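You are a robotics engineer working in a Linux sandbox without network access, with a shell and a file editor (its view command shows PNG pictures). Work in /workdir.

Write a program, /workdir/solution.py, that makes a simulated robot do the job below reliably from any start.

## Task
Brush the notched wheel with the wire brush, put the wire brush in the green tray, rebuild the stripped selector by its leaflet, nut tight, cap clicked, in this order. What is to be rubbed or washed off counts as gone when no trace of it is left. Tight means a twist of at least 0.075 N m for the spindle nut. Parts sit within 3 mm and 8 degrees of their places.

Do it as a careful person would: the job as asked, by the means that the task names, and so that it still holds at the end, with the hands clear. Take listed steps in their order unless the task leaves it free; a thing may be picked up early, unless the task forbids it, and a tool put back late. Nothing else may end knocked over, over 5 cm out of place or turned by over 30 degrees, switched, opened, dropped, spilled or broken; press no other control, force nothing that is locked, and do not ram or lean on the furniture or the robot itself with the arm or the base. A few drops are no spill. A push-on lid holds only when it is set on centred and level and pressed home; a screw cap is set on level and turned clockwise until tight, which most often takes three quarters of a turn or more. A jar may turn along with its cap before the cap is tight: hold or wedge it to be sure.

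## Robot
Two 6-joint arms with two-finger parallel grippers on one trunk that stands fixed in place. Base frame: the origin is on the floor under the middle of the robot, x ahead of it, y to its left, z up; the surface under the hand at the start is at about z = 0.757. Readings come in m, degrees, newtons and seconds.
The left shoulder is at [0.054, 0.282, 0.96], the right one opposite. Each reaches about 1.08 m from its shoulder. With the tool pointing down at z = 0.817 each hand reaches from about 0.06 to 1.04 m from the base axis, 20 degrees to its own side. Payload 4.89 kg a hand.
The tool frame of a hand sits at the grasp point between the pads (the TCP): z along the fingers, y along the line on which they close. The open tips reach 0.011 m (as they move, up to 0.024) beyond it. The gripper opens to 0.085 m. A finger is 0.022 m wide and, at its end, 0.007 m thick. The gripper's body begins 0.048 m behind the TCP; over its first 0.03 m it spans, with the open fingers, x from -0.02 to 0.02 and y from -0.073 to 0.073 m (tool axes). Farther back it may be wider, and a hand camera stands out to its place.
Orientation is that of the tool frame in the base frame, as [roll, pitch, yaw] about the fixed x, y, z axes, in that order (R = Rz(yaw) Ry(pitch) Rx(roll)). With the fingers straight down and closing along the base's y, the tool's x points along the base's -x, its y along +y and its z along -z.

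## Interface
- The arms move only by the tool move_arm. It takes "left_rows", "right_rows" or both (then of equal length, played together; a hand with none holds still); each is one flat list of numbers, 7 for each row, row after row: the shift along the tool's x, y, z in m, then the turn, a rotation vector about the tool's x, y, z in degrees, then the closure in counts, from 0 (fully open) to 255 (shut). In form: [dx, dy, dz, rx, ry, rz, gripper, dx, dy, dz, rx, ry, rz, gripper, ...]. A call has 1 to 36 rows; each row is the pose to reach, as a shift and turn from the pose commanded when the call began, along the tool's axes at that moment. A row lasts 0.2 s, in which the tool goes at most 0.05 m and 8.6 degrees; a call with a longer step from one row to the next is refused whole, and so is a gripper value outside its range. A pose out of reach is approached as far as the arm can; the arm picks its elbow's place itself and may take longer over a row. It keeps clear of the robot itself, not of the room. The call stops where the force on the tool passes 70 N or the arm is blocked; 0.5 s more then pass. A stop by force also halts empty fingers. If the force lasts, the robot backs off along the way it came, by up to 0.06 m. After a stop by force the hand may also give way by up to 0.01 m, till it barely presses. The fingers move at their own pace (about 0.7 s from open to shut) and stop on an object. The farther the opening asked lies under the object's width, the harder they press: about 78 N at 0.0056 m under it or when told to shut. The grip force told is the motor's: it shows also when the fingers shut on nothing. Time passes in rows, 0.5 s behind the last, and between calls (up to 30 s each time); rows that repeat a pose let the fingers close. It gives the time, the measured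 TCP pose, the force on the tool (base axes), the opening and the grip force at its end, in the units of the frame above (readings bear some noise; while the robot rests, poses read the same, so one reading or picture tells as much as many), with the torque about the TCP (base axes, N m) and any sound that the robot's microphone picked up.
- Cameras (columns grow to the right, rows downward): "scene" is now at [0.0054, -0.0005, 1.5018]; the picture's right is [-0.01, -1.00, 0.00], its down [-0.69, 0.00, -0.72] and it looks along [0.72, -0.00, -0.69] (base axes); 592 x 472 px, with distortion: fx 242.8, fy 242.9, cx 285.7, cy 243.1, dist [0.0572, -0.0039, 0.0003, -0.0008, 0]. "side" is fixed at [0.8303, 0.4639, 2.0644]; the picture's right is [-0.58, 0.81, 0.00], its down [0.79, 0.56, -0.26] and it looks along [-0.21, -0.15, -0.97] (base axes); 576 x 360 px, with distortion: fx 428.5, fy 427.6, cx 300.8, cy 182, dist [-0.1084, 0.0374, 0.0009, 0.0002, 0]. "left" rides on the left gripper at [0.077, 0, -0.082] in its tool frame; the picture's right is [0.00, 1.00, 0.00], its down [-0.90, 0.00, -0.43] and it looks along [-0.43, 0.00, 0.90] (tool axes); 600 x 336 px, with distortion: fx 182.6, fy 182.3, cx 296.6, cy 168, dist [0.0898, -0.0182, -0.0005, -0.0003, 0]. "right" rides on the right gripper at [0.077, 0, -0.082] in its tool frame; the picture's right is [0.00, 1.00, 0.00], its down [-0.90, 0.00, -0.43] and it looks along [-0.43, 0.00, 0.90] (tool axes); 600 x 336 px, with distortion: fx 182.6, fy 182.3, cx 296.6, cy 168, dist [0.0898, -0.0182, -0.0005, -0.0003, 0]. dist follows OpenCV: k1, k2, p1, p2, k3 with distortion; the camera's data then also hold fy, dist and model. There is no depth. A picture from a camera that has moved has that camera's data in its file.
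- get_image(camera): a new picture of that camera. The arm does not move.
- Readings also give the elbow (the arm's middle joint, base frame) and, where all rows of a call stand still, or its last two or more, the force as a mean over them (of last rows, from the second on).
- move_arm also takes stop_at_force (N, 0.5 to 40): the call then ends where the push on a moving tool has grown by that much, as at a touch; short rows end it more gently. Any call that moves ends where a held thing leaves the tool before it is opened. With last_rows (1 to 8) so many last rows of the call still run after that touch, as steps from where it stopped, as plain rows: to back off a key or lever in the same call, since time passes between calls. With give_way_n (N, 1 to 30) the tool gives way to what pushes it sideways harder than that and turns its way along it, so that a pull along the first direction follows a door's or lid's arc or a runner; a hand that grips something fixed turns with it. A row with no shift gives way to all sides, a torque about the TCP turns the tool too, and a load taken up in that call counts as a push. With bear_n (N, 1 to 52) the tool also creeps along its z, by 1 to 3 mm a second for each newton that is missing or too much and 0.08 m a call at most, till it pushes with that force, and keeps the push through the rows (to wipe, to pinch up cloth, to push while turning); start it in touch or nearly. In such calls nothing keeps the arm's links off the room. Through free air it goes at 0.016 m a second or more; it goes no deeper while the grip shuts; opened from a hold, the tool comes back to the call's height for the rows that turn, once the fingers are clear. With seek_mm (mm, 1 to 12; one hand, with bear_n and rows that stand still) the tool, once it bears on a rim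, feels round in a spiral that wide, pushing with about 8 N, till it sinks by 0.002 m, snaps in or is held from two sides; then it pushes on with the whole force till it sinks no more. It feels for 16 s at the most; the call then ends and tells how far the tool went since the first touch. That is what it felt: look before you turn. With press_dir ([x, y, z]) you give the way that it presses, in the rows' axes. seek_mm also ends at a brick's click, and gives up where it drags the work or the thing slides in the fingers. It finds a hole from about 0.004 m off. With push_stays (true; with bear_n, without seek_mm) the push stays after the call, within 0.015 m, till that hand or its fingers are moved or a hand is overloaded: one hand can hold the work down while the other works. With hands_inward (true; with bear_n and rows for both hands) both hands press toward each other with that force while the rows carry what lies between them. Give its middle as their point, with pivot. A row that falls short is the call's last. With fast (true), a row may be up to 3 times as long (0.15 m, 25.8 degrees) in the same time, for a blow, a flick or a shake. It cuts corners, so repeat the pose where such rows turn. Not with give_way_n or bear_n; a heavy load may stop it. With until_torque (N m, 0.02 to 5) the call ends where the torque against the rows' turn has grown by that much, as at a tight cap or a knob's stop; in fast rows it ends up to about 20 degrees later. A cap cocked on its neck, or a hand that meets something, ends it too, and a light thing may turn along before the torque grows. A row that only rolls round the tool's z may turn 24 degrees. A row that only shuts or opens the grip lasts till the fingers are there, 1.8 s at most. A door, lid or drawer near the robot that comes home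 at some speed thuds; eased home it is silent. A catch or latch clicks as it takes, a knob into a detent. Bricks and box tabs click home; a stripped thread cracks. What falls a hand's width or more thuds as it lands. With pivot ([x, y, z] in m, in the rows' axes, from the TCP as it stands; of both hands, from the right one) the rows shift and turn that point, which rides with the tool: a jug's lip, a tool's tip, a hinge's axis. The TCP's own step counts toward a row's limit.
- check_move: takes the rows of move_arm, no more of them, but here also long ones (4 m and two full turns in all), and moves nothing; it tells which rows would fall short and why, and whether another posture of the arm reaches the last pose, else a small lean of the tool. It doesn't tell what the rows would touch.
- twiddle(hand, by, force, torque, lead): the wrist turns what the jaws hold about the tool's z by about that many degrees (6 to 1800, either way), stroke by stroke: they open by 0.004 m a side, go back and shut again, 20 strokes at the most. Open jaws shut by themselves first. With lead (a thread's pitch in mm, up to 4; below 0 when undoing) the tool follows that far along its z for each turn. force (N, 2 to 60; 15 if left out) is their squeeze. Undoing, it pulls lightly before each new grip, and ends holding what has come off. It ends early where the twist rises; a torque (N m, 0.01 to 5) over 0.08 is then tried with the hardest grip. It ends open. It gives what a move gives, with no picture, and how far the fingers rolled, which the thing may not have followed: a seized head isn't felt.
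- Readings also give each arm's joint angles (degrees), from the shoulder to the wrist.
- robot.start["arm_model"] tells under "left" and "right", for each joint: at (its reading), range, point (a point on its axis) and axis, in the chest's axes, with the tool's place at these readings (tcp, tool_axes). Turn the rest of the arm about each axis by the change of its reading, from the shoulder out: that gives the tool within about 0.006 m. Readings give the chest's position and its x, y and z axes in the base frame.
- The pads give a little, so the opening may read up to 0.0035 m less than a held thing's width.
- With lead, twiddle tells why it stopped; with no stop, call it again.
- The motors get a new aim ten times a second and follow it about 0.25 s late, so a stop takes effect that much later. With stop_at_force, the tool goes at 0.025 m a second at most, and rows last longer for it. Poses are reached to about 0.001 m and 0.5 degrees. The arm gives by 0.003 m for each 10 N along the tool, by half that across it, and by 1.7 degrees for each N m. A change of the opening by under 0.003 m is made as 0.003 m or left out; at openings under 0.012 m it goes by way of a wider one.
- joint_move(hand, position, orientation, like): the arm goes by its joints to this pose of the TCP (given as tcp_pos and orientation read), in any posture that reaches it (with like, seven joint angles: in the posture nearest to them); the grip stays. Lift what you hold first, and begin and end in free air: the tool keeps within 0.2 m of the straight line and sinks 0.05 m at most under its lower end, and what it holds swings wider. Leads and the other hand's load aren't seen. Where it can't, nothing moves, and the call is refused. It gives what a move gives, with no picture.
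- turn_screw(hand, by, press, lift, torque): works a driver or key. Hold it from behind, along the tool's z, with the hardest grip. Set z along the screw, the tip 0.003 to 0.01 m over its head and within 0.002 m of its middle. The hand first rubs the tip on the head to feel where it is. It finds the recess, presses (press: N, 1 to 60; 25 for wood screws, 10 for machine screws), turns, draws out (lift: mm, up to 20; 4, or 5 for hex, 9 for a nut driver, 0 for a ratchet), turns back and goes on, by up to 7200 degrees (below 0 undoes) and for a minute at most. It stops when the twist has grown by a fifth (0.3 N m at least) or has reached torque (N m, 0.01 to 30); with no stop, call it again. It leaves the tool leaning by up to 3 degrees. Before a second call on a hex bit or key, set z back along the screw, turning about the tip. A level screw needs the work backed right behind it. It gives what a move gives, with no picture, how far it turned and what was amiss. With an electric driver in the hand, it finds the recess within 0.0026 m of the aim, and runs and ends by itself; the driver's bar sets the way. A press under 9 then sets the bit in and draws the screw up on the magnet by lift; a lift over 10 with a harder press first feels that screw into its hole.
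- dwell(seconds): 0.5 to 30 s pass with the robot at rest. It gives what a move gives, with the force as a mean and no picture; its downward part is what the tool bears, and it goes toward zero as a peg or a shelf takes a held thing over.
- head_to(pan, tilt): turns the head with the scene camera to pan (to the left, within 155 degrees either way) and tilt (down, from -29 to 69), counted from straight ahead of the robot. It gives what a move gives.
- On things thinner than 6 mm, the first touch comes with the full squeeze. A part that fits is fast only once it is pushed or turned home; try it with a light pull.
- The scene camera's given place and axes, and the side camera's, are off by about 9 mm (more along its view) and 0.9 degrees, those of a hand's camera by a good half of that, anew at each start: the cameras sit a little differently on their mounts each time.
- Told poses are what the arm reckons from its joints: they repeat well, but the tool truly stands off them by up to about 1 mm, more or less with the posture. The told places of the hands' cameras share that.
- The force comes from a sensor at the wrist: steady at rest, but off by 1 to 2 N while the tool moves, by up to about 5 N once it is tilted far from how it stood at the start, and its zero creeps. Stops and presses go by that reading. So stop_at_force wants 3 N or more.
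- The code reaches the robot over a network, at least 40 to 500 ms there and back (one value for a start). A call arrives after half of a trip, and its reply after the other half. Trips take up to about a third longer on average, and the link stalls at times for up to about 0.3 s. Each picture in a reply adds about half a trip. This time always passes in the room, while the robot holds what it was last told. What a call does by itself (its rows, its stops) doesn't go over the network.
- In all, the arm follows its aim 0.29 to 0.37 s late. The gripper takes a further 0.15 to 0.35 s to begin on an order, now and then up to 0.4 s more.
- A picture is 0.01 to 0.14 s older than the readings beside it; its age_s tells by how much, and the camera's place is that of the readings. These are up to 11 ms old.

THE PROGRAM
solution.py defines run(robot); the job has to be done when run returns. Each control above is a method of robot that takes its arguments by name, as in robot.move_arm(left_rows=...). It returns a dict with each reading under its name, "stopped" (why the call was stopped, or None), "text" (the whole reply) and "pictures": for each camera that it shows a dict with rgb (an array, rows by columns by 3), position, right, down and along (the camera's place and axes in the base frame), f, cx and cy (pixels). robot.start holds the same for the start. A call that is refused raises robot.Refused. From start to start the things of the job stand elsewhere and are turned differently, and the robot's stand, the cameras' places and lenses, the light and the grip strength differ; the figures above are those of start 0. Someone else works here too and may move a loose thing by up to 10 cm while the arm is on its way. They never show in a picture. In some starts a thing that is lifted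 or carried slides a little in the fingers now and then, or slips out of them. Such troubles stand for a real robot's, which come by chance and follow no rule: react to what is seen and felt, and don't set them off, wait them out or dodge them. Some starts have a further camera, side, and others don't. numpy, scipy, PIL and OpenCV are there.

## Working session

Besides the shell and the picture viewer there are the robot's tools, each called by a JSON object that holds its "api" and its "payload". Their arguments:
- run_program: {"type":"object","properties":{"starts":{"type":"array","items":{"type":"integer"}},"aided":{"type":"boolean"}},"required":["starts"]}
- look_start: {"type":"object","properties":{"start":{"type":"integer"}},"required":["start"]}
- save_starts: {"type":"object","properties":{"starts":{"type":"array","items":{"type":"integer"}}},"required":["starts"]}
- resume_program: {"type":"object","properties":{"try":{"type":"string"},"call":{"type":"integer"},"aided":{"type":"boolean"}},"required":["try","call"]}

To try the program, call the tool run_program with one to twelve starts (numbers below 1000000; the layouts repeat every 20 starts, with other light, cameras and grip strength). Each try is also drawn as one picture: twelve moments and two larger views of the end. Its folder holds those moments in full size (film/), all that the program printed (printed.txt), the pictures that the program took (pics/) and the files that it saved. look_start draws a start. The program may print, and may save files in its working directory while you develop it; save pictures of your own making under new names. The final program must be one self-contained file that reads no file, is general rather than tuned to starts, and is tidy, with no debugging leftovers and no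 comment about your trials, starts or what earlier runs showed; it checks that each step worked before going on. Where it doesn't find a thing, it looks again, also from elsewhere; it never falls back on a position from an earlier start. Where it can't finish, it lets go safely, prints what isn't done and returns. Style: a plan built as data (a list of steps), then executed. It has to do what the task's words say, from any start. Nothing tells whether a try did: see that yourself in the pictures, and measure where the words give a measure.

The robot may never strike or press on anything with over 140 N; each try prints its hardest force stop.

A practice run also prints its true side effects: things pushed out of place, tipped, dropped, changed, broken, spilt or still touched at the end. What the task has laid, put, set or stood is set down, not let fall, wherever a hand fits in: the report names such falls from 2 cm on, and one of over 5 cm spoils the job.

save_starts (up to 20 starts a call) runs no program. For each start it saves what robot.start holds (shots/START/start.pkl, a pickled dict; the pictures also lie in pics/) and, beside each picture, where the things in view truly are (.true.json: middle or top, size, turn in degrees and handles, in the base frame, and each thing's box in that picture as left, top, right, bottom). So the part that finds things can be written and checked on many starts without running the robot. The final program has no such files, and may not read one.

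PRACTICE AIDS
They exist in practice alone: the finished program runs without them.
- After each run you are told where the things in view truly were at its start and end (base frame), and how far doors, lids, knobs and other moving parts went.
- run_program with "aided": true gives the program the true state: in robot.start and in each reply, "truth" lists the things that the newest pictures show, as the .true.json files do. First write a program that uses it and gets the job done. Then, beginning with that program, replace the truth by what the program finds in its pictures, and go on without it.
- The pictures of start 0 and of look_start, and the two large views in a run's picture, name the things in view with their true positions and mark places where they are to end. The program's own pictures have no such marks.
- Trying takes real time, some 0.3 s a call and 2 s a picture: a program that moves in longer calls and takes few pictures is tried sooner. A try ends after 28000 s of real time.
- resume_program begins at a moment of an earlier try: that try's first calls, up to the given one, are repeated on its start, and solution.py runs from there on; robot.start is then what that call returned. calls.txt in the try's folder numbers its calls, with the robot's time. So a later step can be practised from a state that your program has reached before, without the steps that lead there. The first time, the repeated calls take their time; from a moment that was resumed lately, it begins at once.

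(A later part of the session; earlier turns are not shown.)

```bash
cd /workdir && cat src/00_base.py src/10_view.py src/20_model.py; cat build.sh
```

```text
"""Brush the notched wheel, put the brush in the tray and rebuild the gear selector.

Lengths are in mm and angles in degrees; poses are 4 x 4 matrices in the base frame.
The hand cameras are calibrated on the bench's grain, parts are found by fitting edge
models to several pictures, and PLAN (at the end of the file) lists the steps of the job.
"""
import itertools
from collections import namedtuple
from functools import cache, cached_property

import cv2
import numpy as np
from scipy import ndimage
from scipy.spatial import KDTree
from scipy.spatial.transform import Rotation

# ---------------------------------------------------------------- geometry

X, Y, Z = np.eye(3)
DOWN = np.diag([-1.0, 1.0, -1.0, 1.0])


def shift(x=0.0, y=0.0, z=0.0):
    pose = np.eye(4)
    pose[:3, 3] = x, y, z
    return pose


def turn(axis, degrees=1.0):
    pose = np.eye(4)
    pose[:3, :3] = cv2.Rodrigues(np.radians(np.asarray(axis, float) * degrees))[0]
    return pose


def inv(pose):
    out = np.eye(4)
    out[:3, :3] = pose[:3, :3].T
    out[:3, 3] = -pose[:3, :3].T @ pose[:3, 3]
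    return out


def apply(pose, points):
    return np.asarray(points, float) @ pose[:3, :3].T + pose[:3, 3]


def rotvec(pose):
    return Rotation.from_matrix(pose[:3, :3]).as_rotvec(degrees=True)


def nudge(step):
    """The pose of a small step: three shifts, then three turns."""
    return shift(*step[:3]) @ turn(step[3:6])


def raised(pose, height):
    return shift(0, 0, height) @ pose


def scaled(pose, scale):
    return shift(*pose[:3, 3] * (scale - 1)) @ pose


def unit(v):
    return v / np.maximum(np.linalg.norm(v, axis=-1, keepdims=True), 1e-12)


def length(v):
    return np.linalg.norm(v, axis=-1)


def wrap(degrees, period=360.0):
    return (degrees + period / 2) % period - period / 2


def heading(v):
    return np.degrees(np.arctan2(v[1], v[0]))


def angle(a, b):
    return np.degrees(np.arccos(np.clip(unit(a) @ unit(b), -1, 1)))


def robust_solve(residuals, x, scales, steps):
    """Gauss-Newton with Cauchy weights; residuals(x) gives (data rows, prior terms)."""
    x = np.array(x, float)
    for scale in scales:
        data, prior = residuals(x)
        weight = (1 + (data ** 2).sum(1, keepdims=True) / scale ** 2) ** -0.5
        base = np.r_[(data * weight).ravel(), prior]
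        columns = []
        for step in np.diag(steps):
            data, prior = residuals(x + step)
            columns.append(np.r_[(data * weight).ravel(), prior] - base)
        x -= np.linalg.lstsq(np.array(columns).T, base, rcond=None)[0] * steps
    return x


# ---------------------------------------------------------------- pictures

FULL_GAP = 85.0
MOUNT = shift(77, -1.3, -82.2) @ turn(Y, -25.5) @ turn(Z, 90)


def tip_reach(gap):
    """How far the finger tips stand beyond the TCP at this opening."""
    return np.sqrt(57.15 ** 2 - (gap / 2 - 5.5) ** 2) - 32.6


def corners(xs, ys, zs):
    return np.array(list(itertools.product(xs, ys, zs)), float)


def tint_of(rgb):
    """Lightness, warmth and greenness."""
    logs = np.log(rgb + 8)
    return np.stack([logs.mean(-1), logs[..., 0] - logs[..., 2], logs[..., 1] - logs[..., ::2].mean(-1)], -1)


class View:
    """One picture with its camera, and the hand on which that camera rides."""

    def __init__(self, picture, hand=None):
        self.rgb = np.asarray(picture["rgb"]).astype(np.float32)
        self.told = np.eye(4)
        axes = np.array([picture["right"], picture["down"], picture["along"]]).T
        self.told[:3, :3] = Rotation.from_matrix(axes).as_matrix()
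        self.told[:3, 3] = np.asarray(picture["position"]) * 1000
        self.focal = np.array([picture["f"], picture.get("fy", picture["f"])])
        self.centre = np.array([picture["cx"], picture["cy"]]) - 0.25
        self.dist = np.asarray(picture.get("dist", np.zeros(5)), float)
        self.hand = hand
        self.tool, self.gap = (hand.pose, hand.gap) if hand else (None, None)
        self.correct(hand.fix if hand else np.eye(4))

    def correct(self, fix):
        """Allow for the calibrated error of the camera's mount."""
        self.pose = self.told @ fix
        self.eye = self.pose[:3, 3]
        self.free = self._free_of_fingers()

    def _free_of_fingers(self):
        free = np.ones(self.rgb.shape[:2], np.uint8)
        if self.tool is not None:
            half, tip = self.gap / 2, tip_reach(self.gap)
            boxes = [corners((-12, 12), (half - 0.6, half + 8.5), (tip - 39, tip + 0.8)),
                     corners((-9, 9), (half + 6, half + 17), (tip - 60, tip - 4)),
                     corners((-20, 20), (half + 2, half + 34), (-70, tip - 37)),
                     corners((-20, 20), (half - 8, half + 34), (-70, tip - 52)),
                     corners((-30, 30), (0, 45), (-75, -56))]
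            for box, side in itertools.product(boxes, (1, -1)):
                outline = self.project(apply(self.tool, box * [1, side, 1]))
                cv2.fillConvexPoly(free, cv2.convexHull(np.round(outline).astype(np.int32)), 0)
        return free

    def _distort(self, x, y):
        k1, k2, p1, p2 = self.dist[:4]
        r2 = x * x + y * y
        gain = 1 + k1 * r2 + k2 * r2 * r2
        return (x * gain + 2 * p1 * x * y + p2 * (r2 + 2 * x * x),
                y * gain + p1 * (r2 + 2 * y * y) + 2 * p2 * x * y)

    def project(self, points):
        q = (points - self.eye) @ self.pose[:3, :3]
        depth = np.maximum(q[..., 2], 1.0)
        x, y = np.clip(q[..., 0] / depth, -1.8, 1.8), np.clip(q[..., 1] / depth, -1.2, 1.2)
        return np.stack(self._distort(x, y), -1) * self.focal + self.centre

    def local_rays(self, pixels):
        wanted = (np.asarray(pixels, float) - self.centre) / self.focal
        flat = wanted.copy()
        for _ in range(10):
            flat += wanted - np.stack(self._distort(flat[..., 0], flat[..., 1]), -1)
        return np.concatenate([flat, np.ones_like(flat[..., :1])], -1)

    def sees(self, pixels):
        return sample(self.free, pixels, cv2.INTER_NEAREST) > 0

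    @cached_property
    def usual_grey(self):
        tint = tint_of(self.rgb[self.free > 0][::7])
        grey = (np.abs(tint[:, 1] - 0.05) < 0.22) & (tint[:, 0] > 3.8)
        return np.median(tint[grey] if grey.any() else tint, axis=0)

    def tint(self, pixels):
        return tint_of(sample(self.rgb, pixels)) - self.usual_grey

    @cached_property
    def edge_field(self):
        """Complex numbers: how distinct the edge at each pixel is, at twice the angle of its normal."""
        logs = blur(np.log(self.rgb + 25), 0.6)
        dx, dy = (cv2.Scharr(logs, -1, *order, scale=1 / 32) for order in ((1, 0), (0, 1)))
        field = ((dx + 1j * dy) ** 2).mean(2)
        return (field / (cv2.dilate(np.abs(field), np.ones((3, 3))) + 0.025 ** 2) * self.free).astype(np.complex64)

    @cached_property
    def soft_edges(self):
        return blur(self.edge_field, 0.7).astype(np.complex64)

    def shows(self, point, radius):
        """The share of a ball round this point that is in plain view."""
        return self.sees(self.project(point + radius * 0.6 * corners(*[(-1, 0, 1)] * 3))).mean()

    def colours(self, points):
        """The colours at these points, and which of them are in plain view."""
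        pixels = self.project(points)
        return sample(self.rgb, pixels), self.sees(pixels)


def sample(image, pixels, mode=cv2.INTER_LINEAR):
    pixels = np.asarray(pixels, np.float32)
    flat = pixels.reshape(-1, 2)
    padded = np.resize(flat, (len(flat) // 256 + 1, 256, 2))
    border = cv2.BORDER_CONSTANT if mode == cv2.INTER_NEAREST else cv2.BORDER_REPLICATE
    values = cv2.remap(image, padded, None, mode, borderMode=border)
    return values.reshape(-1, *image.shape[2:])[:len(flat)].reshape(pixels.shape[:-1] + image.shape[2:])


def level_grid(frame, xs, ys, z=0.0, step=1.0):
    gx, gy = np.meshgrid(np.arange(*xs, step), np.arange(*ys, step))
    return apply(frame, np.stack([gx, gy, np.full(gx.shape, float(z))], -1))


def blur(image, sigma):
    if np.iscomplexobj(image):
        return blur(image.real, sigma) + 1j * blur(image.imag, sigma)
    return cv2.GaussianBlur(image, (0, 0), sigma)


def match_grain(views, centre, z, reach):
    """Find patches of the bench's grain again in the other views."""
    half, size = 14, 210
    grid = level_grid(shift(*centre[:2]), (-size, size), (-size, size), z)
    grains, usable = [], []
    for view in views:
        rgb, seen = view.colours(grid)
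        grey = np.log(rgb.mean(2) + 15)
        grains.append(blur(grey, 1.2) - blur(grey, 4))
        seen &= length(grid[..., :2] - view.eye[:2]) < 1.6 * (view.eye[2] - z)
        usable.append(cv2.erode(seen.astype(np.uint8), np.ones((2 * half + 15,) * 2)))
    matches = []
    for row, col in itertools.product(range(40, 2 * size - 40, 16), repeat=2):
        seen = sorted((i for i in range(len(views)) if usable[i][row, col]),
                      key=lambda i: length(views[i].eye - grid[row, col]))
        for first, other in zip(seen[:1] * len(seen), seen[1:]):
            wide = half + reach
            fit = cv2.matchTemplate(grains[other][row - wide:row + wide + 1, col - wide:col + wide + 1],
                                    grains[first][row - half:row + half + 1, col - half:col + half + 1],
                                    cv2.TM_CCOEFF_NORMED)
            _, best, _, (u, v) = cv2.minMaxLoc(fit)
            if best < 0.7 or min(u, v) < 1 or max(u, v) >= 2 * reach:
                continue
            q = fit[v - 1:v + 2, u - 1:u + 2].astype(float)
            slope = np.array([q[1, 2] - q[1, 0], q[2, 1] - q[0, 1]]) / 2
            mixed = (q[0, 2] + q[2, 0] - q[0, 0] - q[2, 2]) / 4
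            sharp, axes = np.linalg.eigh([[2 * q[1, 1] - q[1, 0] - q[1, 2], mixed],
                                          [mixed, 2 * q[1, 1] - q[0, 1] - q[2, 1]]])
            offset = axes @ np.clip(axes.T @ slope / np.maximum(sharp, 0.02), -1, 1) + [u - reach, v - reach]
            rays = [views[i].local_rays(views[i].project(grid[row, col] + [*d, 0]))
                    for i, d in ((first, (0, 0)), (other, offset))]
            trust = (axes * np.sqrt(np.maximum(sharp - 0.02, 0) / (1.05 - best))).T
            matches.append((first, other, *rays, trust))
    return [np.array(column) for column in zip(*matches)]


def calibrate(views, centre):
    """The error of a hand camera's mount and the bench's height, from views of its grain."""
    told = np.array([view.told for view in views])
    x = np.r_[np.zeros(6), centre[2]]

    def residuals(x):
        poses = told @ nudge(x)

        def hits(index, local):
            rays, eyes = np.einsum("nij,nj->ni", poses[index, :3, :3], local), poses[index, :3, 3]
            slopes = rays[:, :2] / rays[:, 2:]
            return eyes[:, :2] + slopes * (x[6] - eyes[:, 2:]), slopes

        (a, slope_a), (b, slope_b) = hits(first, first_rays), hits(other, other_rays)
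        miss = np.einsum("nij,nj->ni", trust, a - b)
        if boards_count:
            raised = miss + 8.7 * np.einsum("nij,nj->ni", trust, slope_a - slope_b)
            miss = np.where((length(miss) < length(raised))[:, None], miss, raised)
        return miss, x[:6] * [0.02, 0.02, 0.02, 0.2, 0.2, 0.2]

    for reach, boards_count in ((24, False), (10, False), (10, True)):
        found = match_grain(views, centre, x[6], reach)
        if not found or len(found[0]) < 40:
            return None
        first, other, first_rays, other_rays, trust = found
        scales = [0.5, 0.3, 0.3, 0.3] if boards_count else [5, 3, 2, 1, 1, 0.5, 0.5, 0.3, 0.3]
        x = robust_solve(residuals, x, scales, np.full(7, 0.01))
        for view in views:
            view.correct(nudge(x))
    if np.median(length(residuals(x)[0])) > 0.7:
        return None
    return nudge(x), x[6]


# ---------------------------------------------------------------- edge models

def disc(radius, x=0.0, y=0.0, sides=32):
    a = np.arange(sides) * 2 * np.pi / sides
    return np.c_[x + radius * np.cos(a), y + radius * np.sin(a)]


def slab(x0, x1, y0, y1, radius=0.0):
    if not radius:
        return np.array([(x1, y1), (x0, y1), (x0, y0), (x1, y0)], float)
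    inner = slab(x0 + radius, x1 - radius, y0 + radius, y1 - radius)
    arcs = np.radians(np.arange(4)[:, None] * 90 + np.linspace(0, 90, 6))
    return (inner[:, None] + radius * np.stack([np.cos(arcs), np.sin(arcs)], -1)).reshape(-1, 2)


def link(a, b, radius):
    start = heading(np.subtract(b, a)) - 90
    arc = np.radians(start + np.linspace(0, 180, 13))
    rim = radius * np.c_[np.cos(arc), np.sin(arc)]
    return np.r_[b + rim, a - rim]


def keyed(radius, flat):
    """A round section with two flats that face along x."""
    first = np.arccos(flat / radius)
    arc = np.linspace(first, np.pi - first, 9)
    rim = radius * np.c_[np.cos(arc), np.sin(arc)]
    return np.r_[rim, -rim]


class Prism:
    """An outline drawn out from z0 to z1, with bores and rounded rims."""

    def __init__(self, outline, z0, z1, fillet=0.0, bores=(), pose=np.eye(4), edges=True):
        self.outline, self.z0, self.z1, self.fillet = np.asarray(outline, float), z0, z1, fillet
        self.bores, self.pose, self.edges = bores, pose, edges

    def edge_samples(self, spacing):
        """Rows of: point, tangent, the two faces' normals, rim radius, whether it is a crease."""
        rows = []
        for loop in [self.outline] + [bore[::-1] for bore in self.bores]:
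            loop = np.c_[loop, np.zeros(len(loop))]
            sides = np.roll(loop, -1, 0) - loop
            normals = np.cross(unit(sides), Z)
            run = np.r_[0, np.cumsum(length(sides))]
            count = int(run[-1] / spacing + 0.37) + 1
            at = (np.arange(count) + 0.43) * run[-1] / count
            index = np.searchsorted(run, at) - 1
            points = loop[index] + unit(sides)[index] * (at - run[index])[:, None]
            for z, face in ((self.z0, -Z), (self.z1, Z)):
                core = points + z * Z - self.fillet * (normals[index] + face)
                rows += [(*p, *t, *n, *face, self.fillet, 1) for p, t, n in zip(core, unit(sides)[index], normals[index])]
            low, high = self.z0 + self.fillet, self.z1 - self.fillet
            count = int((high - low) / spacing + 0.37) + 1
            for point, before, after in zip(loop, np.roll(normals, 1, 0), normals):
                if np.cross(before, after)[2] > 1e-6:
                    rows += [(*point[:2], z, *Z, *before, *after, 0, before @ after < 0.75)
                             for z in low + (np.arange(count) + 0.5) * (high - low) / count]
        rows = np.array(rows, float)
        rows[:, :12] = (rows[:, :12].reshape(-1, 3) @ self.pose[:3, :3].T).reshape(-1, 12)
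        rows[:, :3] += self.pose[:3, 3]
        return rows

    def vertices(self):
        return apply(self.pose, [(*p, z) for p in self.outline for z in (self.z0, self.z1)])

    def contains(self, points, cell):
        local = apply(inv(self.pose), points)
        low = self.outline.min(0) - 2 * cell
        section = np.zeros((np.ptp(self.outline, axis=0) * 4 / cell).astype(int)[::-1] + 16, np.uint8)
        for loop, value in [(self.outline, 1)] + [(bore, 0) for bore in self.bores]:
            cv2.fillPoly(section, [np.round((loop - low) * 4 / cell).astype(np.int32)], value)
        depth = cv2.distanceTransform(section, cv2.DIST_L2, 3) * cell / 4
        inward = sample(depth, (local[..., :2] - low) * 4 / cell, cv2.INTER_NEAREST)
        upward = np.minimum(local[..., 2] - self.z0, self.z1 - local[..., 2])
        corner = np.hypot(np.maximum(self.fillet - inward, 0), np.maximum(self.fillet - upward, 0))
        return (inward > 0) & (upward > 0) & (corner <= self.fillet)


class Model:
    """A union of prisms: it knows which of its edges a camera sees."""

    def __init__(self, prisms, spacing=1.0, cell=0.3):
        self.prisms, self.spacing, self.cell = prisms, spacing, cell
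        self.samples = np.vstack([p.edge_samples(spacing) for p in prisms if p.edges])
        self.vertices = np.vstack([p.vertices() for p in prisms])
        self.low, self.high = self.vertices.min(0), self.vertices.max(0)
        self.middle = (self.low + self.high) / 2
        self.radius = length(self.vertices - self.middle).max()

    @cached_property
    def solid(self):
        axes = [np.arange(a - self.cell / 2, b + 1.5 * self.cell, self.cell) for a, b in zip(self.low, self.high)]
        solid = np.zeros([len(a) for a in axes], bool)
        for prism in self.prisms:
            box = prism.vertices()
            part = tuple(slice(*np.searchsorted(a, (lo, hi))) for a, lo, hi in zip(axes, box.min(0), box.max(0)))
            cells = np.stack(np.meshgrid(*[a[s] for a, s in zip(axes, part)], indexing="ij"), -1)
            solid[part] |= prism.contains(cells, self.cell)
        return solid

    @cached_property
    def skin(self):
        return self.low + (np.argwhere(self.solid & ~ndimage.binary_erosion(self.solid)) - 0.5) * self.cell

    @cached_property
    def mass_centre(self):
        return self.low + (np.argwhere(self.solid).mean(0) - 0.5) * self.cell

    @cached_property
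    def feelers(self):
        """A few points of the edges, spread over the whole model."""
        points = self.samples[:, :3] + self.samples[:, 12:13] * (self.samples[:, 6:9] + self.samples[:, 9:12])
        chosen, distance = [], length(points - self.middle)
        for _ in range(48):
            chosen.append(points[distance.argmax()])
            distance = np.minimum(distance, length(points - chosen[-1]))
        return np.array(chosen)

    @cached_property
    def aspects(self):
        """Directions all round, with some edge points and tangents that are seen from each."""
        k = np.arange(200) + 0.5
        height = 1 - k / 100
        directions = np.c_[np.sqrt(1 - height ** 2)[:, None] * np.c_[np.cos(2.4 * k), np.sin(2.4 * k)], height]
        points, tangents = [], []
        for direction in directions:
            seen, along, _, outline, _ = self.edge_points(self.middle + direction * max(220, 4 * self.radius))
            run = np.cumsum(np.where(outline, 1, 0.4))
            some = np.searchsorted(run, (np.arange(44) + 0.5) / 44 * run[-1])
            points.append(seen[some])
            tangents.append(along[some])
        return directions, np.float32(points), np.float32(tangents)

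    def contains(self, points):
        index = np.clip((points - self.low) / self.cell + 1, 0, np.array(self.solid.shape) - 1).astype(int)
        return self.solid[index[..., 0], index[..., 1], index[..., 2]]

    def hides(self, points, eye):
        """Whether the model stands between these points and the eye."""
        rays = unit(eye - points) + 1e-9
        bounds = (np.array([self.low, self.high])[:, None] - points) / rays
        near, far = np.maximum(bounds.min(0).max(1), 0), bounds.max(0).min(1)
        hidden = far > near
        steps = near[hidden, None] + (far - near)[hidden, None] * np.linspace(0, 1, 28) ** 1.5
        hidden[hidden] = self.contains(points[hidden, None] + rays[hidden, None] * steps[..., None]).any(1)
        return hidden

    def edge_points(self, eye, index=None):
        """Edge points, tangents and outward normals, and which are outlines rather than creases."""
        rows = self.samples if index is None else self.samples[index]
        core, tangent, first, second = rows[:, :3], rows[:, 3:6], rows[:, 6:9], rows[:, 9:12]
        rays = unit(eye - core)
        facing = np.c_[(first * rays).sum(1), (second * rays).sum(1)]
        outline = (facing.max(1) > 0) & (facing.min(1) <= 0)
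        chosen = np.flatnonzero(outline | (rows[:, 13] > 0) & (facing.min(1) > 0.2) | (index is not None))
        across, between = unit(np.cross(tangent[chosen], rays[chosen])), unit((first + second)[chosen])
        across *= np.where((across * between).sum(1, keepdims=True) < 0, -1, 1)
        out = np.where(outline[chosen, None], across, between)
        points = core[chosen] + rows[chosen, 12:13] * out
        keep = ~self.hides(points + 1.5 * self.cell * out, eye) if index is None else slice(None)
        return points[keep], tangent[chosen][keep], across[keep], outline[chosen][keep], chosen[keep]


class Body:
    """A model at a pose and scale; score tells how well it matched the pictures."""

    def __init__(self, model, pose, scale=1.0, score=0.0):
        self.model, self.pose, self.scale, self.score = model, pose, scale, score

    def at(self, pose):
        return Body(self.model, pose, self.scale, self.score)

    @property
    def likeness(self):
        """The score against the least that a real thing earns; small, flat models match by chance more easily."""
        height = np.ptp(self.feelers[:, 2])
        return self.score / (0.13 + 0.8 / np.sqrt(min(self.model.radius, 55)) - np.clip(height - 35, 0, 30) / 300)

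    @property
    def hulls(self):
        return [self.world(prism.vertices()) for prism in self.model.prisms]

    @property
    def feelers(self):
        return self.world(self.model.feelers)

    def world(self, points):
        return apply(self.pose, np.asarray(points, float) * self.scale)

    def local(self, points):
        return apply(inv(self.pose), points) / self.scale

    def frame(self, x=0.0, y=0.0, z=0.0):
        return self.pose @ shift(x * self.scale, y * self.scale, z * self.scale)

    @property
    def middle(self):
        return self.world(self.model.middle)

    @property
    def line(self):
        """The level pose at the body's middle that heads along its x."""
        return shift(*self.middle) @ turn(Z, heading(self.pose[:3, 0]))

    @property
    def foot(self):
        return self.world(self.model.vertices)[:, 2].min()

    def edges(self, view, blockers=()):
        """Visible edge points, their pixels, normals in the picture, and which are outlines."""
        points, tangents, across, outline, index = self.model.edge_points(self.local(view.eye))
        world = self.world(points)
        pixels = view.project(world)
        along = view.project(self.world(points + tangents)) - pixels
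        normals = unit(along)[:, ::-1] * [1, -1]
        normals *= np.where(((view.project(self.world(points + across)) - pixels) * normals).sum(1) < 0, -1, 1)[:, None]
        per_mm = view.focal[0] / length(world - view.eye)
        keep = view.sees(pixels) & (length(along) > 0.3 * per_mm)
        for other in blockers:
            keep[keep] = ~other.model.hides(other.local(world[keep] + unit(view.eye - world[keep])), other.local(view.eye))
        return world[keep], pixels[keep], normals[keep], outline[keep], index[keep]


def find_edges(view, pixels, normals, reach):
    """The offset along each normal to the picture's edge, and how distinct that edge is."""
    steps = np.arange(-reach - 1.5, reach + 1.6, 0.5)
    line = pixels[:, None] + normals[:, None] * steps[:, None]
    side = normals[:, None, ::-1] * [1, -1]
    profile = sum(sample(view.rgb, line + side * k, cv2.INTER_CUBIC) for k in (-1, 0, 1)) / 3
    slope = length(profile[:, 2:] - profile[:, :-2]) / np.sqrt(3)
    before, here, after = slope[:, :-2], slope[:, 1:-1], slope[:, 2:]
    merit = np.where((here >= before) & (here >= after), np.sqrt(here) * np.exp(-0.5 * (steps[2:-2] / reach) ** 2), 0)
    rows, best = np.arange(len(pixels)), merit.argmax(1)
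    a, b, c = before[rows, best], here[rows, best], after[rows, best]
    offsets = steps[2:-2][best] + 0.25 * (a - c) / np.minimum(a - 2 * b + c, -1e-6)
    found = merit[rows, best] > 0
    return np.where(found, offsets, 0), found * b ** 2 / (b ** 2 + (2 + 0.02 * profile.mean((1, 2))) ** 2)


def edge_rows(body, view, reach, blockers=()):
    """For each edge point: how it moves in the picture with a shift, turn and growth of the body."""
    world, pixels, normals, outline, index = body.edges(view, blockers)
    if not len(world):
        return np.zeros((0, 7)), np.zeros(0), np.zeros(0), index
    offsets, trust = find_edges(view, pixels, normals, reach)
    pull = np.stack([((view.project(world + 0.1 * axis) - pixels) * normals).sum(1) * 10 for axis in (X, Y, Z)], 1)
    arm = world - body.middle
    rows = np.c_[pull, np.radians(np.cross(arm, pull)), (pull * arm).sum(1) / 100]
    return rows, offsets, trust * np.where(outline, 1, 0.25), index


FREE = np.diag([5.0, 5, 5, 15, 15, 15, 0])
LEVEL = np.diag([5.0, 5, 0, 0, 0, 15, 0])


def in_plane(frame, turning=0):
    """The freedom to shift along a frame's x and y, and to turn about its z."""
    x, y, z = frame[:3, :3].T
    return np.array([(*3 * x, 0, 0, 0, 0), (*3 * y, 0, 0, 0, 0), (0, 0, 0, *turning * z, 0)])


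def refine(body, views, freedom=FREE, reaches=(4, 3, 3, 2, 2, 1.5, 1.5), blockers=()):
    """Fit a body to the pictures' edges; each row of freedom is a way in which it may move."""
    for reach in reaches:
        rows, offsets, trust, _ = (np.concatenate(c) for c in zip(*(edge_rows(body, v, reach, blockers) for v in views)))
        rows = rows @ freedom.T
        step = np.zeros(len(freedom))
        for spread in (reach / 1.5, reach / 3, reach / 4):
            weight = trust / (1 + ((offsets - rows @ step) / spread) ** 2)
            step = np.linalg.solve((rows.T * weight) @ rows + 4 * np.eye(len(step)), (rows.T * weight) @ offsets)
        step = step @ freedom
        middle = body.middle + step[:3]
        body = Body(body.model, turn(step[3:6]) @ body.pose, body.scale * (1 + step[6] / 100))
        body.pose = shift(*middle - body.middle) @ body.pose
    return body


#!/bin/sh
cat src/*.py $@ > solution.py; python3 -m py_compile solution.py
```

```bash
cd /workdir && cat src/25_parts.py src/30_find.py; sed -n 54,400p src/34_search.py; cat ed.py
```

```text
# ---------------------------------------------------------------- the parts, at their nominal size
# Each is drawn as it sits in the selector: x to the right, y to the back, z up.

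FRONT, SIDE, LYING = turn(X, 90), turn(Z, 90) @ turn(X, 90), turn(Y, 90)
POST, PIN, ROLLER = (-43.7, 26.5), (0, -48.2), (3.2, -26)
SOCKETS = (62, 31.3, 70.5), (62, 9.4, 70.5)
BOARD_SPAN = (-300, 320), (-144.5, 55.5)
SPINDLE_STAND = (210, 10)
NOTCHES = (-35.6, -17.8, 0, 17.8, 35.6)


def toothed_rim():
    teeth = [(180 + 8.9 * k, 38.5 if k % 2 else 35.5) for k in range(-5, 6)]
    round_part = [(a, 38.5) for a in np.linspace(-135.5, 135.5, 46)[1:-1]]
    return np.array([turn(Z, a)[:2, 0] * radius for a, radius in teeth + round_part])


BOARD = Model([
    Prism(slab(*BOARD_SPAN[0], *BOARD_SPAN[1]), -9, 0, 0.5),
    Prism(slab(196, 224, -4, 24), 0, 18.4, bores=[disc(7, *SPINDLE_STAND)], edges=False),
    Prism(slab(103, 110, -34, 38), 0, 8, edges=False), Prism(slab(150.5, 157.5, -34, 38), 0, 8, edges=False),
    Prism(disc(6.5, -240, 11), 0, 9.5, edges=False), Prism(disc(3, -240, 11), 0, 18, edges=False),
    Prism(disc(4.3, -110, -100), 0, 8, edges=False)], 6.0, 1.0)
TRAY = Model([Prism(slab(-150, 150, -40, 40, 6), 0, 14, 0.5, [slab(-146, 146, -36, 36, 3)]),
              Prism(slab(-148, 148, -38, 38), 0, 4, edges=False)], 5.0, 1.0)


# ---------------------------------------------------------------- finding things

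def colour_map(views, grid, test):
    """For each point of the grid, whether any view shows a colour that passes the test."""
    found = np.zeros(grid.shape[:-1], np.float32)
    for view in views:
        pixels = view.project(grid)
        found[view.sees(pixels) & test(view.tint(pixels))] = 1
    return found


def match_rectangles(views, centre, reach, yaws, rectangles):
    """The level pose at which rectangles (colour test, x range, y range, weight) fit best."""
    best, step, span = (0, None), 4.0, (-reach, reach)
    maps = [colour_map(views, level_grid(shift(*centre), span, span, 0, step), test) for test, *_ in rectangles]
    for yaw in yaws:
        grid = level_grid(turn(Z, yaw), span, span, 0, step)
        fit = 0
        for colour, (_, xs, ys, weight) in zip(maps, rectangles):
            size = int(np.ptp(xs) / step), int(np.ptp(ys) / step)
            colour = sample(colour, (grid[..., :2] + reach) / step, cv2.INTER_NEAREST)
            inside = 1.5 * cv2.blur(colour, size) - 0.5 * cv2.blur(colour, (size[0] + 8, size[1] + 8))
            fit += weight * ndimage.shift(inside, (-np.mean(ys) / step, -np.mean(xs) / step), order=1)
        cell = np.unravel_index(fit.argmax(), fit.shape)
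        if fit[cell] > best[0]:
            best = fit[cell], shift(*centre + grid[cell]) @ turn(Z, yaw)
    return best


def find_board(views, height):
    """The rough pose of the housing, from the wooden board and the blue base on it."""
    fit, pose = match_rectangles(views, (700, 50, height), 700, range(-135, -44, 3),
                                 [(is_wood, *np.multiply(BOARD_SPAN, 0.96), 1.0), (is_blue, (-60, 60), (-40, 50), 0.5)])
    return pose if fit > 0.6 else None


    """How much the views differ on the ground at the grid's points: they do where something lies there."""
    details, weights = [], []
    upper = grid[..., 2] > grid[..., 2].min() + 4
    for view in views:
        pixels, rays = view.project(grid), view.eye - grid
        seen = (sample(uncovered(view, prisms), pixels, cv2.INTER_NEAREST) > 0) & (length(rays) < 360)
        for rise in (1, 3, 6):
            seen &= relief.height(grid + rays * rise / rays[..., 2:]) < grid[..., 2] + rise
        logs, detail = np.log(sample(view.rgb, pixels) + 20), 0
        for level in (upper, ~upper):
            mask = (seen & level).astype(np.float32)[..., None]
            fine, coarse = (blur(logs * mask, sigma) / (blur(mask, sigma)[..., None] + 1e-6) for sigma in (0.9, 6))
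            detail += (fine - coarse) * mask
        details.append(detail)
        weights.append(np.float32(seen * (200 / length(rays)) ** 4))
    shares = np.array(weights)[..., None] / (np.sum(weights, 0)[..., None] + 1e-3)
    common = (shares * details).sum(0)
    contrast = cv2.morphologyEx(common, cv2.MORPH_GRADIENT, np.ones((3, 3))).mean(-1)
    return np.sqrt((shares * (details - common) ** 2).sum(0).mean(-1)) - 0.12 * contrast


def find_lumps(views, relief, grid, prisms, least):
    """Sets of ground points (of a 2 mm grid) on which unknown things lie, the plainest first."""
    grid = np.dstack([grid[..., :2], relief.height(grid)])
    merit = ndimage.median_filter(disagreement(views, relief, grid, prisms), 7)
    lumps = []
    while merit.max() > least and len(lumps) < 25:
        peak = np.unravel_index(merit.argmax(), merit.shape)
        labels = ndimage.label((merit > 0.025 + 0.05 * merit[peak]) & (length(grid - grid[peak]) < 80))[0]
        lump = labels == labels[peak]
        lumps.append(grid[lump])
        merit[ndimage.binary_dilation(lump, iterations=3)] = 0
    return [lump for lump in lumps if len(lump) > 10]


def find_ridges(cloud, bench, span):
    """Poses of long, narrow and low things in a cloud of points, the plainest first."""
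    step, centre, reach = 3.0, np.array([750, 0, bench]), 600
    cloud = cloud[length(cloud - centre) < reach - step] - centre
    heights = np.zeros((int(2 * reach / step),) * 2, np.float32)
    np.maximum.at(heights, tuple(((cloud[:, 1::-1] + reach) / step + 0.5).astype(int).T), cloud[:, 2])
    ridges = []
    for yaw in range(0, 180, 3):
        grid = level_grid(turn(Z, yaw), (-reach, reach), (-reach, reach), 0, step)
        turned = sample(heights, (grid[..., :2] + reach) / step, cv2.INTER_NEAREST)
        low, tall, taken = (cv2.blur(cells.astype(np.float32), (int(span / step), 5))
                            for cells in ((turned > 9) & (turned < 42), turned >= 42, turned > 12))
        fit = low - tall - sum(np.roll(taken, rows, 0) for rows in (-11, -7, 7, 11))
        cell = np.unravel_index(fit.argmax(), fit.shape)
        ridges.append((fit[cell], shift(*centre + grid[cell]) @ turn(Z, yaw)))
    return [pose for fit, pose in sorted(ridges, key=lambda entry: -entry[0]) if fit > 0.08]


def guess_poses(part, scale, spot, views, relief):
    """Bodies of this part, with their heads within 4.5 mm of the spot, whose edges match the views best."""
    lies = part.lies[:, :3, :3]
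    feelers = ((part.feelers - part.head) * scale @ lies.transpose(0, 2, 1)).astype(np.float32)
    squares = (spot + corners((-3, 0, 3), (-3, 0, 3), [0])).astype(np.float32)
    lifts = relief.lift(squares[:, None, None] + feelers)
    spot = np.r_[spot[:2], np.median(lifts)]
    centres = lifts + (lies @ (part.mass_centre - part.head))[:, 2] * scale
    square, lie = np.nonzero(centres < centres.min(1, keepdims=True) + 0.3 * part.radius + 2)
    heads = ((squares[square] + lifts[square, lie, None] * Z)[:, None] + corners((-0.75, 0.75), (-0.75, 0.75), [0])).reshape(-1, 3)
    lie = np.repeat(lie, 4)
    directions, all_points, all_tangents = part.aspects
    fit = np.zeros(len(lie))
    for view in views:
        aspect = (unit(view.eye - spot) @ lies @ directions.T).argmax(1)
        turned = lies.transpose(0, 2, 1).astype(np.float32)
        flatten = (view.project(spot + np.eye(3) * 0.5) - view.project(spot - np.eye(3) * 0.5)).astype(np.float32)
        offsets = (all_points[aspect] - part.head.astype(np.float32)) @ turned * np.float32(scale)
        nearness = 1 / (1 + offsets @ np.float32(view.pose[:3, 2] / ((spot - view.eye) @ view.pose[:3, 2])))
        along = unit(all_tangents[aspect] @ (turned @ flatten))
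        phase = -(along[..., 0] - 1j * along[..., 1]) ** 2
        pixels = (offsets @ flatten * nearness[..., None])[lie] + np.float32(view.project(heads) + 0.5)[:, None]
        index = pixels[..., 1].astype(np.int32) * view.free.shape[1] + pixels[..., 0].astype(np.int32)
        fit += (view.soft_edges.take(index, mode="clip") * phase[lie]).real.mean(1) / len(views)
        keep = np.argsort(-fit)[:len(fit) // 4 + 300]
        fit, heads, lie = fit[keep], heads[keep], lie[keep]
    bodies = []
    while len(bodies) < 4 and fit.max() > 0:
        best = fit.argmax()
        bodies.append(Body(part, shift(*heads[best]) @ part.lies[lie[best]] @ shift(*-part.head * scale), scale))
        bodies[-1].score = fit[best] * colour_share(bodies[-1], views)
        fit[(np.einsum("nij,ij->n", lies, lies[lie[best]]) > 2.6)[lie]] = 0
    return bodies


def colour_share(body, views):
    inside = body.world(body.model.skin[::len(body.model.skin) // 150])
    shares = [body.model.colour(view.tint(view.project(inside))).mean() for view in views]
    return np.clip(0.2 + np.mean(shares) / 0.7, 0, 1)


def rate(body, views, blockers=(), known=()):
    """How well the body's edges show in the views, from 0 to 1.

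    Long straight edges count for less, and those that it shares with known bodies not at all.
    """
    total, weights = 0, 5.0
    for view in views:
        _, pixels, normals, outline, _ = body.edges(view, blockers)
        if len(pixels):
            offsets, trust = find_edges(view, pixels, normals, 1.5)
            field = view.edge_field.view(np.float32).reshape(*view.free.shape, 2)
            along = unit(sample(field, pixels + normals * offsets[:, None])) @ [1, 1j] * (normals @ [1, -1j]) ** 2
            rarity = ((normals @ normals.T > 0.96).mean(1) + 0.03) ** -0.6
            weight = np.where(outline, 1, 0.6) * rarity / rarity.mean()
            for other in known:
                _, taken, across, _, _ = other.edges(view)
                apart = pixels[:, None] - taken
                weight[((np.abs((apart * across).sum(2)) < 1.5) & (length(apart) < 6) & (np.abs(normals @ across.T) > 0.94)).any(1)] = 0
            total += weight @ (trust * np.exp(-0.5 * (offsets / 0.6) ** 2) * along.real.clip(0) ** 4)
            weights += weight.sum()
    return total / weights


def settle(guess, views, relief):
    """The guess fitted to the views (large things stay level), and scored by its edges, colour and support."""
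    blockers = [body for body in relief.bodies if body.model.hides(body.local(guess.feelers + Z), body.local(views[0].eye)).any()]
    freedom = np.diag([3, 3, 0.5, 0, 0, 5, 0] if guess.model.radius > 60 else [3, 3, 1, 5, 5, 10, 0])
    body = refine(guess, views, freedom, (2.5, 2, 2, 1.5, 1.5), blockers)
    afloat = max(abs(relief.lift(body.world(body.model.skin[::20]))) - 1.5, 0)
    shown = np.mean([view.sees(view.project(body.feelers)) for view in views])
    body.score = rate(body, views, blockers) * colour_share(body, views) * min(0.3 + shown, 1) / (1 + (afloat / 4) ** 2)
    return body


def polish(body, views, relief):
    """Try the poses that are easily mistaken for this one, for as long as they fit better."""
    best = ranked([body] + [settle(body.at(body.pose @ miss), views, relief) for miss in body.model.near_misses])[0]
    return polish(best, views, relief) if best.score > 1.05 * body.score else best


def on_own_merit(body, views, relief):
    """The body, scored without the edges that it borrows from the things round it."""
    share = rate(body, views, known=relief.bodies) / (rate(body, views) + 1e-9)
    return Body(body.model, body.pose, body.scale, body.score * min(share, 1))


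def search(parts, scale, ground, views, relief):
    """The bodies of these parts that fit best with their heads over these ground points, best first."""
    spots = np.unique(np.round(ground[:, :2] / 9), axis=0) * 9
    spots = np.c_[spots, np.zeros(len(spots))]
    guesses = [ranked(guess for spot in spots for guess in guess_poses(part, scale, spot, views, relief)) for part in parts]
    guesses = [guess for some in guesses for guess in some[:10 if some and some[0].model.radius > 18 else 4]]
    best = max((guess.likeness for guess in guesses), default=0)
    bodies = ranked(settle(guess, views, relief) for guess in guesses if guess.likeness > 0.55 * best)
    return ranked(on_own_merit(polish(body, views, relief), views, relief) for body in bodies[:3])


def search_along(part, scale, line, views, relief):
    """The body of a long part that fits best along the x axis of a level pose.

    It loses score if it fits nearly as well the other way round, as on any long thing.
    """
    bodies = []
    for lie in part.lies:
        for way, offset in itertools.product(spins(180), range(-90, 91, 30)):
            body = relief.rested(Body(part, line @ way @ lie @ shift(*-part.middle * scale), scale))
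            body = refine(body.at(body.frame(offset)), views, np.diag([5, 5, 0, 0, 0, 3, 0]), (6, 4, 3, 2))
            body = max((body.at(body.frame(slide)) for slide in range(-15, 16, 3)), key=lambda b: rate(b, views))
            bodies.append(settle(body, views, relief))
        best = ranked(bodies)[0]
        if best.likeness > 1.3 * SURE:
            break
    rival = max(body.score for body in bodies if body.pose[:3, 0] @ best.pose[:3, 0] < 0)
    return Body(part, best.pose, scale, min(best.score, 3 * best.score - 2.5 * rival))


def ranked(bodies):
    return sorted(bodies, key=lambda body: -body.likeness)


def levelled(body, views, relief):
    """The body set flat on the ground, if the views show it nearly so."""
    axes = np.r_[body.pose[:3, :3].T, -body.pose[:3, :3].T]
    up = axes[axes[:, 2].argmax()]
    if angle(up, Z) > max(4.5, 90 / body.model.radius):
        return body
    flat = body.at(shift(*body.middle) @ turn(unit(np.cross(up, Z)), angle(up, Z)) @ shift(*-body.middle) @ body.pose)
    lift = relief.lift(flat.world(flat.model.skin)) + 0.5 * flat.model.cell
    if abs(lift) > 2.5:
        return body
    return body.at(refine(flat.at(raised(flat.pose, lift)), views, LEVEL, (2, 1.5, 1.5)).pose)

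def sub(f,a,b,n=1):
    import glob
    f=glob.glob('/workdir/src/%s*.py'%f)[0] if f[0].isdigit() else f
    s=open(f).read()
    assert s.count(a)>=1,(f,a)
    assert n!=1 or s.count(a)==1,(f,a,s.count(a))
    open(f,'w').write(s.replace(a,b))
def fn(f,name,new):
    "replace a def (any indent) by new text"
    import glob,re
    f=glob.glob('/workdir/src/%s*.py'%f)[0] if f[0].isdigit() else f
    L=open(f).read().split('\n')
    i=[k for k,l in enumerate(L) if re.match(r'\s*(def|class) %s\b'%name,l)];assert len(i)==1,(name,i);i=i[0]
    ind=len(L[i])-len(L[i].lstrip());j=i+1
    while j<len(L) and (not L[j].strip() or len(L[j])-len(L[j].lstrip())>ind): j+=1
    if new.strip():
        while not L[j-1].strip(): j-=1
    L[i:j]=new.strip('\n').split('\n') if new.strip() else []
    open(f,'w').write('\n'.join(L))
```

```bash
cd /workdir && cat x/trace.py; sed -n 1,6p src/34_search.py; cat x/dbg.py | head -70; cat sm st
```

```text
import json,glob
def _wrap(name,after):
    f=globals()[name]
    def g(*a,**k):
        r=f(*a,**k)
        try: after(r,*a,**k)
        except Exception: LOG('logfail',name,traceback.format_exc()[-300:])
        return r
    globals()[name]=g
def HF(p): return inv(DBG['shop'].housing.pose)@p
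def D(b):
    if b is None: return 'None'
    p=HF(b.pose); return '%s L%.2f %s y%.0f t%.0f'%(b.model.name.split()[-1],b.likeness,apply(inv(DBG['shop'].housing.pose),b.middle).round(1),heading(p[:3,0]),angle(p[:3,2],Z))
def firsts(r):
    o={}
    for b in r: o.setdefault((b.model,round(angle(b.pose[:3,2],Z)/90)),b)
    return ' | '.join([D(r[0])]+['%s %.2f t%d'%(b.model.name.split()[-1],b.likeness,k[1]*90) for k,b in list(o.items())[1:3]]) if r else 'none'
_wrap('search',lambda r,*a:LOG(' search',firsts(r)))
_wrap('search_along',lambda r,*a:LOG(' along',D(r)))
_wrap('confirm',lambda r,shop,b:LOG(' confirm',D(r),'was',D(b)))
_wrap('plan_move',lambda r,*a:r and LOG(' plan_move to',D(r[0].body.at(r[1])),'tool tilt %.0f'%angle(r[0].tool_at(r[1])[:3,2],-Z)))
_wrap('pass_over',lambda r,*a:LOG(' passed to',r.name,r.gap,r.force))
_pick=pick
def pick(shop,body,hold):
    g=hold.grip;LOG(' pick',hold.hand.name,'w',g.width,'ah',g.ahead,'open %.0f cost %.0f tilt %.0f'%(hold.opening,hold.cost,angle(hold.tool[:3,2],-Z)))
    DBG['rate']=1
    try: _pick(shop,body,hold)
    finally: DBG['rate']=0
    LOG('  gap %.1f of %.1f'%(hold.hand.gap,g.width*body.scale))
_wrap('rate',lambda r,b,*a,**k:DBG.get('rate') and LOG('  rate %.2f'%r,apply(inv(DBG['shop'].housing.pose),b.middle).round(1)))
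_ch=check_hold
def check_hold(hand,*a):
    p=hand.load.pose;r=_ch(hand,*a);LOG('  hold',(hand.load.pose-p)[:3,3],rotvec(hand.load.pose@inv(p)));DUMP('h%04d'%DBG['n'],hand.load.at(p));return r
_ss=sight_selector
def sight_selector(shop,*a,**k):
    p=shop.housing.pose;DBG['rate']=1
    try: r=_ss(shop,*a,**k)
    finally: DBG['rate']=0
    d=inv(p)@shop.housing.pose;LOG(' housing moved',d[:2,3],'%.2f'%rotvec(d)[2]);DUMP('v%04d'%DBG['n'],dict(shop=shop,views=r));return r
def _meth(n):
    f=getattr(Hand,n)
    def g(h,*a,**k):
        r=f(h,*a,**k)
        if h.load: p=HF(h.held.pose);LOG('  ',n,(p[:3,3]/h.load.scale).round(1),'y%.0f'%heading(p[:3,0]),'gap %.1f'%h.gap,'F',h.force,'Tz',h.torque[2])
        return r
    setattr(Hand,n,g)
for _n in('touch','feel_round','twiddle'):_meth(_n)
_pl=Hand.play
def _play(h,poses,**k):
    r=_pl(h,poses,**k)
    if length(h.force)>9 or 'until_torque' in k: LOG('   force',h.force,h.torque,'z %.1f'%h.pose[2,3])
    return r
Hand.play=_play
_print=print
def print(*a,**k):
    _print(*a,**k)
    if 'file' not in k: LOG('!!',*a)
def run(robot):
    cfg=json.load(open('/workdir/cfg.json'));spy=Spy(robot);first=0
    try:
        if robot.start['clock']>5:
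            for f in sorted(glob.glob('/workdir/runs/%s/c*.p'%cfg.get('from','*')))[::-1]:
                _,first,n,clock=os.path.basename(f)[:-2].split('_');first=int(first)+('/027_' in f and int(first)>12)
                if abs(float(clock)-robot.start['clock'])<cfg.get('slack',3):
                    shop=UNDUMP(f,spy)
                    if all(length(h.pose[:3,3]-np.array(robot.start[h.name+'_tcp_pos'])*1000)<3 for h in shop.hands): break
            else: LOG('no checkpoint',robot.start['clock']);return
            shop.fitted=[b if b.pose[2,3]>500 else b.at(shop.housing.pose@b.pose) for b in shop.fitted]
            c=shop.board.local(shop.clutter);shop.clutter=shop.clutter[((np.abs(c[:,0]-10)>350)|(c[:,1]>100))&(KDTree(shop.clutter).query_ball_point(shop.clutter,15,return_length=True)>9)]
            DBG['n']=int(n);LOG('resumed',f)
            for h in shop.hands: h.read(robot.start)
        else: shop=Workshop(spy)
        DBG['shop']=shop
        if 'experiment' in globals(): return experiment(shop)
        for i,step in list(enumerate(PLAN))[first:cfg.get('last',99)]:
            if i: shop.left.read(spy.dwell(seconds=0.5));DUMP('c_%d_%d_%.1f'%(i,DBG['n'],DBG['clock']),shop)
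            LOG('STEP',i,step.title);DBG['cap']=DBG['n']+cfg.get('cap',250)*(1.6 if i in(1,2) else 1)
            if i in cfg.get('skip',[]): continue
            if not carry_out(shop,step): LOG('FAILED');break
        else: LOG('ALL DONE')
        shop.left.read(spy.dwell(seconds=0.5));DUMP('c_%d_%d_%.1f'%(i+1,DBG['n'],DBG['clock']),shop)
        if cfg.get('last',99)>20:
            carry_out(shop,Step('empty',empty_hands))
            if shop.fitted: DUMP('final',dict(shop=shop,views=shop.inspect(shop.housing.world(corners((-40, 40), (-30, 30), [62])))))
            carry_out(shop,Step('withdraw',withdraw))
        LOG('END',resource.getrusage(0).ru_maxrss>>10,'MB',[p.name for p in missing_parts(shop)])
    except Exception: LOG('CRASH',traceback.format_exc())

_lk2=Hand.look
def _look3(h):
    v=_lk2(h)
    if h.load and v.truth:
        ts=[t for t in v.truth if 'size' in t and 'centre' in t and t['name'].split()[-1]==h.load.model.name.split()[-1]]
        if ts:
            t=min(ts,key=lambda t:length(np.array(t['centre'])*1000-h.held.middle));d=(np.array(t['centre'])*1000-h.held.middle)@h.pose[:3,:3]
            k=id(h.load);old=DBG.get('slide',(0,0))
            if old[0]!=k or length(old[1]-d)>1.6:
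                DBG['slide']=k,d;LOG('   true-held',d.round(1),'tilt',t['tilt'],'dyaw %.0f'%wrap(t['yaw']-heading(h.held.pose[:3,0])),'SLID' if old[0]==k else '')
    return v
Hand.look=_look3
def STATE(tag=''):
    T=[t for t in DBG.get('truth') or [] if 'size' in t and 'centre' in t];h=[t for t in T if t['name']=='selector housing']
    if not h: return
    h=h[0];s=DBG['shop'].scale;F=shift(*np.array(h['centre'][:2])*1000,h['foot_top_z'][0]*1000)@turn(Z,h['yaw'])@shift(0,-1.5,0);o=[]
    for t in T:
        c=apply(inv(F),np.array(t['centre'])*1000)/s
        if length(c[:2])<85 and c[2]>22 and t is not h: o.append('%s %d,%d,%d y%d t%d'%(t['name'].split()[-1][:4],*c.round(),wrap(t['yaw']-h['yaw']),t['tilt']))
    LOG(' STATE',tag,'h%d'%h['yaw'],' | '.join(o))
_wrap('dirty_notches',lambda r,h:(LOG(' dirty',r),DUMP('d%04d'%DBG['n'],h.load)))
_wrap('search',lambda r,parts,scale,ground,views,relief:DUMP('s%04d'%DBG['n'],dict(shop=DBG['shop'],parts=list(parts),ground=ground,views=views)))
_wrap('sight_selector',lambda r,*a,**k:STATE())

_wrap('colour_share',lambda r,b,v:DBG.update(seen=b))
def _cs(r,shop,body,views):
    seen=DBG['seen'];d=inv(body.pose)@seen.pose
    LOG(' SEAT',body.model.name.split()[-1],'L%.2f'%seen.likeness,(body.local(seen.middle)-body.model.middle).round(1),rotvec(d).round(),np.round([twist(shop,b) for b in shop.fitted if b.model in (ARM,WHEEL)],1))
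_wrap('sits',_cs)

_go=Hand.go
def _go2(h,*g,**k):
    try: return _go(h,*g,**k)
    except Trouble:
        if not h.lost_load: LOG('  GO miss',(h.pose-g[-1])[:3,3],rotvec(inv(g[-1])@h.pose),'at',h.pose[:3,3],h.reply[h.name+'_joint angles'],h.force)
        raise
Hand.go=_go2
_wrap('find_lumps',lambda r,views,relief,grid,prisms,least:least<.05 and not getattr(views[0],'dumped',0) and not setattr(views[0],'dumped',1) and DUMP('l%04d'%DBG['n'],dict(shop=DBG['shop'],views=views,corners=grid[[0,0,-1],[0,-1,0]])))
_wrap('is_still_there',lambda r,b,*a:r or LOG('  NOT THERE',b.model.name))
Hand.heard_snap=False
SURE, LIKELY = 1.0, 0.74


class Relief:
    """The height of everything on the bench, in cells of 1 mm."""

import pickle,time as _t,os,traceback,io,resource
np.set_printoptions(precision=2,suppress=True,linewidth=170)
cv2.setNumThreads(1)
DBG={'n':0,'clock':0,'pic':0}
def LOG(*a):
    with open('log.txt','a') as f: print('[%d|%d|c%d]'%(DBG['n'],DBG['clock'],_t.process_time()),*a,file=f)
def SAVE(name,v):
    d={k:x for k,x in v.__dict__.items() if k not in('tint','edge_field','soft_edges','free')}; d['rgb']=d['rgb'].astype(np.uint8); d['hand']=v.hand.name
    pickle.dump(d,open(name+'.pkl','wb')); return v
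def TRUTH(rep): return {t['name']:t for t in rep.get('truth',[]) if 'centre' in t}
def EXTRA(rep):
    return ' | '.join(l for l in rep['text'].split('\n') if not l.startswith(('clock','left_','right_','chest','head pan','left joints','right joints')))
class Spy:
    def __init__(s,r): s.r=r; s.start=r.start; s.Refused=r.Refused
    def __getattr__(s,n):
        def f(**k):
            if DBG['n']>DBG.get('cap',1e9): raise RuntimeError('call cap')
            DBG['n']+=1; rep=getattr(s.r,n)(**k); DBG['clock']=rep.get('clock',DBG['clock'])
            if 'truth' in rep and n=='get_image': DBG['truth']=rep['truth']
            if n!='get_image' and EXTRA(rep): LOG('   >',n,EXTRA(rep).replace('the force on the tool changed by as much as was asked','TOUCH').split('; the commanded pose')[0][:200])
            return rep
        return f
_look=Hand.look
def _lk(self):
    v=_look(self); v.id=DBG['n']; v.truth=DBG.get('truth'); SAVE('p%04d'%v.id,v); return v
Hand.look=_lk
def DUMP(name,obj):
    names={id(v):k for k,v in globals().items() if isinstance(v,Model)}
    def enc(o):
        if isinstance(o,Model): return ('@M',names[id(o)])
        if isinstance(o,View): return ('@V',os.path.abspath(getattr(o,'file','p%04d'%o.id)),o.pose,o.hand.name)
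        if isinstance(o,Spy): return None
        if isinstance(o,(Body,Hand,Workshop)): return ('@O',type(o).__name__,{k:enc(v) for k,v in o.__dict__.items() if k not in('reply','hands')})
        if isinstance(o,(list,tuple)): return [enc(x) for x in o]
        if isinstance(o,dict): return {k:enc(v) for k,v in o.items()}
        return o
    pickle.dump(enc(obj),open(name+'.p','wb'))
def UNDUMP(f,robot=None):
    vs=[]
    def dec(o):
        if isinstance(o,tuple):
            if o[0]=='@M': return globals()[o[1]]
            if o[0]=='@V':
                p=o[1] if os.path.exists(o[1]+'.pkl') else os.path.join(os.path.dirname(os.path.abspath(f)),os.path.basename(o[1]))
                v=View.__new__(View); v.__dict__.update(pickle.load(open(p+'.pkl','rb'))); v.rgb=v.rgb.astype(np.float32); v.correct(inv(v.told)@o[2]); v.file=p; vs.append(v); return v
            x=object.__new__(globals()[o[1]]); x.__dict__.update({k:dec(v) for k,v in o[2].items()})
            if 'robot' in x.__dict__: x.robot=robot
            if o[1]=='Workshop': x.hands=x.left,x.right; DBG['shop']=x
            return x
        if isinstance(o,list): return [dec(x) for x in o]
        if isinstance(o,dict): return {k:dec(v) for k,v in o.items()}
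        return o
    r=dec(pickle.load(open(f,'rb')))
    for v in vs:
        if 'shop' in DBG: v.hand=getattr(DBG['shop'],v.hand)
    return r
#!/bin/sh
# sm RUNPREFIX : short summary of each try
for d in runs/$1_*; do echo "== $d"; grep -h '!!\|CRASH\|Error\|FAILED\|ALL DONE\|END \|NOT THERE\|GO miss\|logfail\|passed to\|heard: [^s]\|dirty\|feel_round' $d/log.txt | sed 's/  */ /g; s/\[ /[/g; s/^\[\([0-9]*\)|[0-9]*|c[0-9]*\]/\1/; s/ gap.*//; s/ | stopped.*//; s/> move_arm heard: //' | cut -c1-${W:-110} | tr '\n' ';'; echo; grep STATE $d/log.txt | tail -1 | sed 's/.*STATE *//; s/ t0//g'; done
#!/bin/sh
# st RUN step [laststep]
a=$(grep "STEP $2 " runs/$1/log.txt | sed 's/^\[\([0-9]*\).*/\1/'); b=$(grep "STEP $((${3:-$2}+1)) " runs/$1/log.txt | sed 's/^\[\([0-9]*\).*/\1/')
./lg $1 $a ${b:-99999} | sed 's/ 0\. 0\. \] \[0\. 0\. 0\.\]/]/'
```

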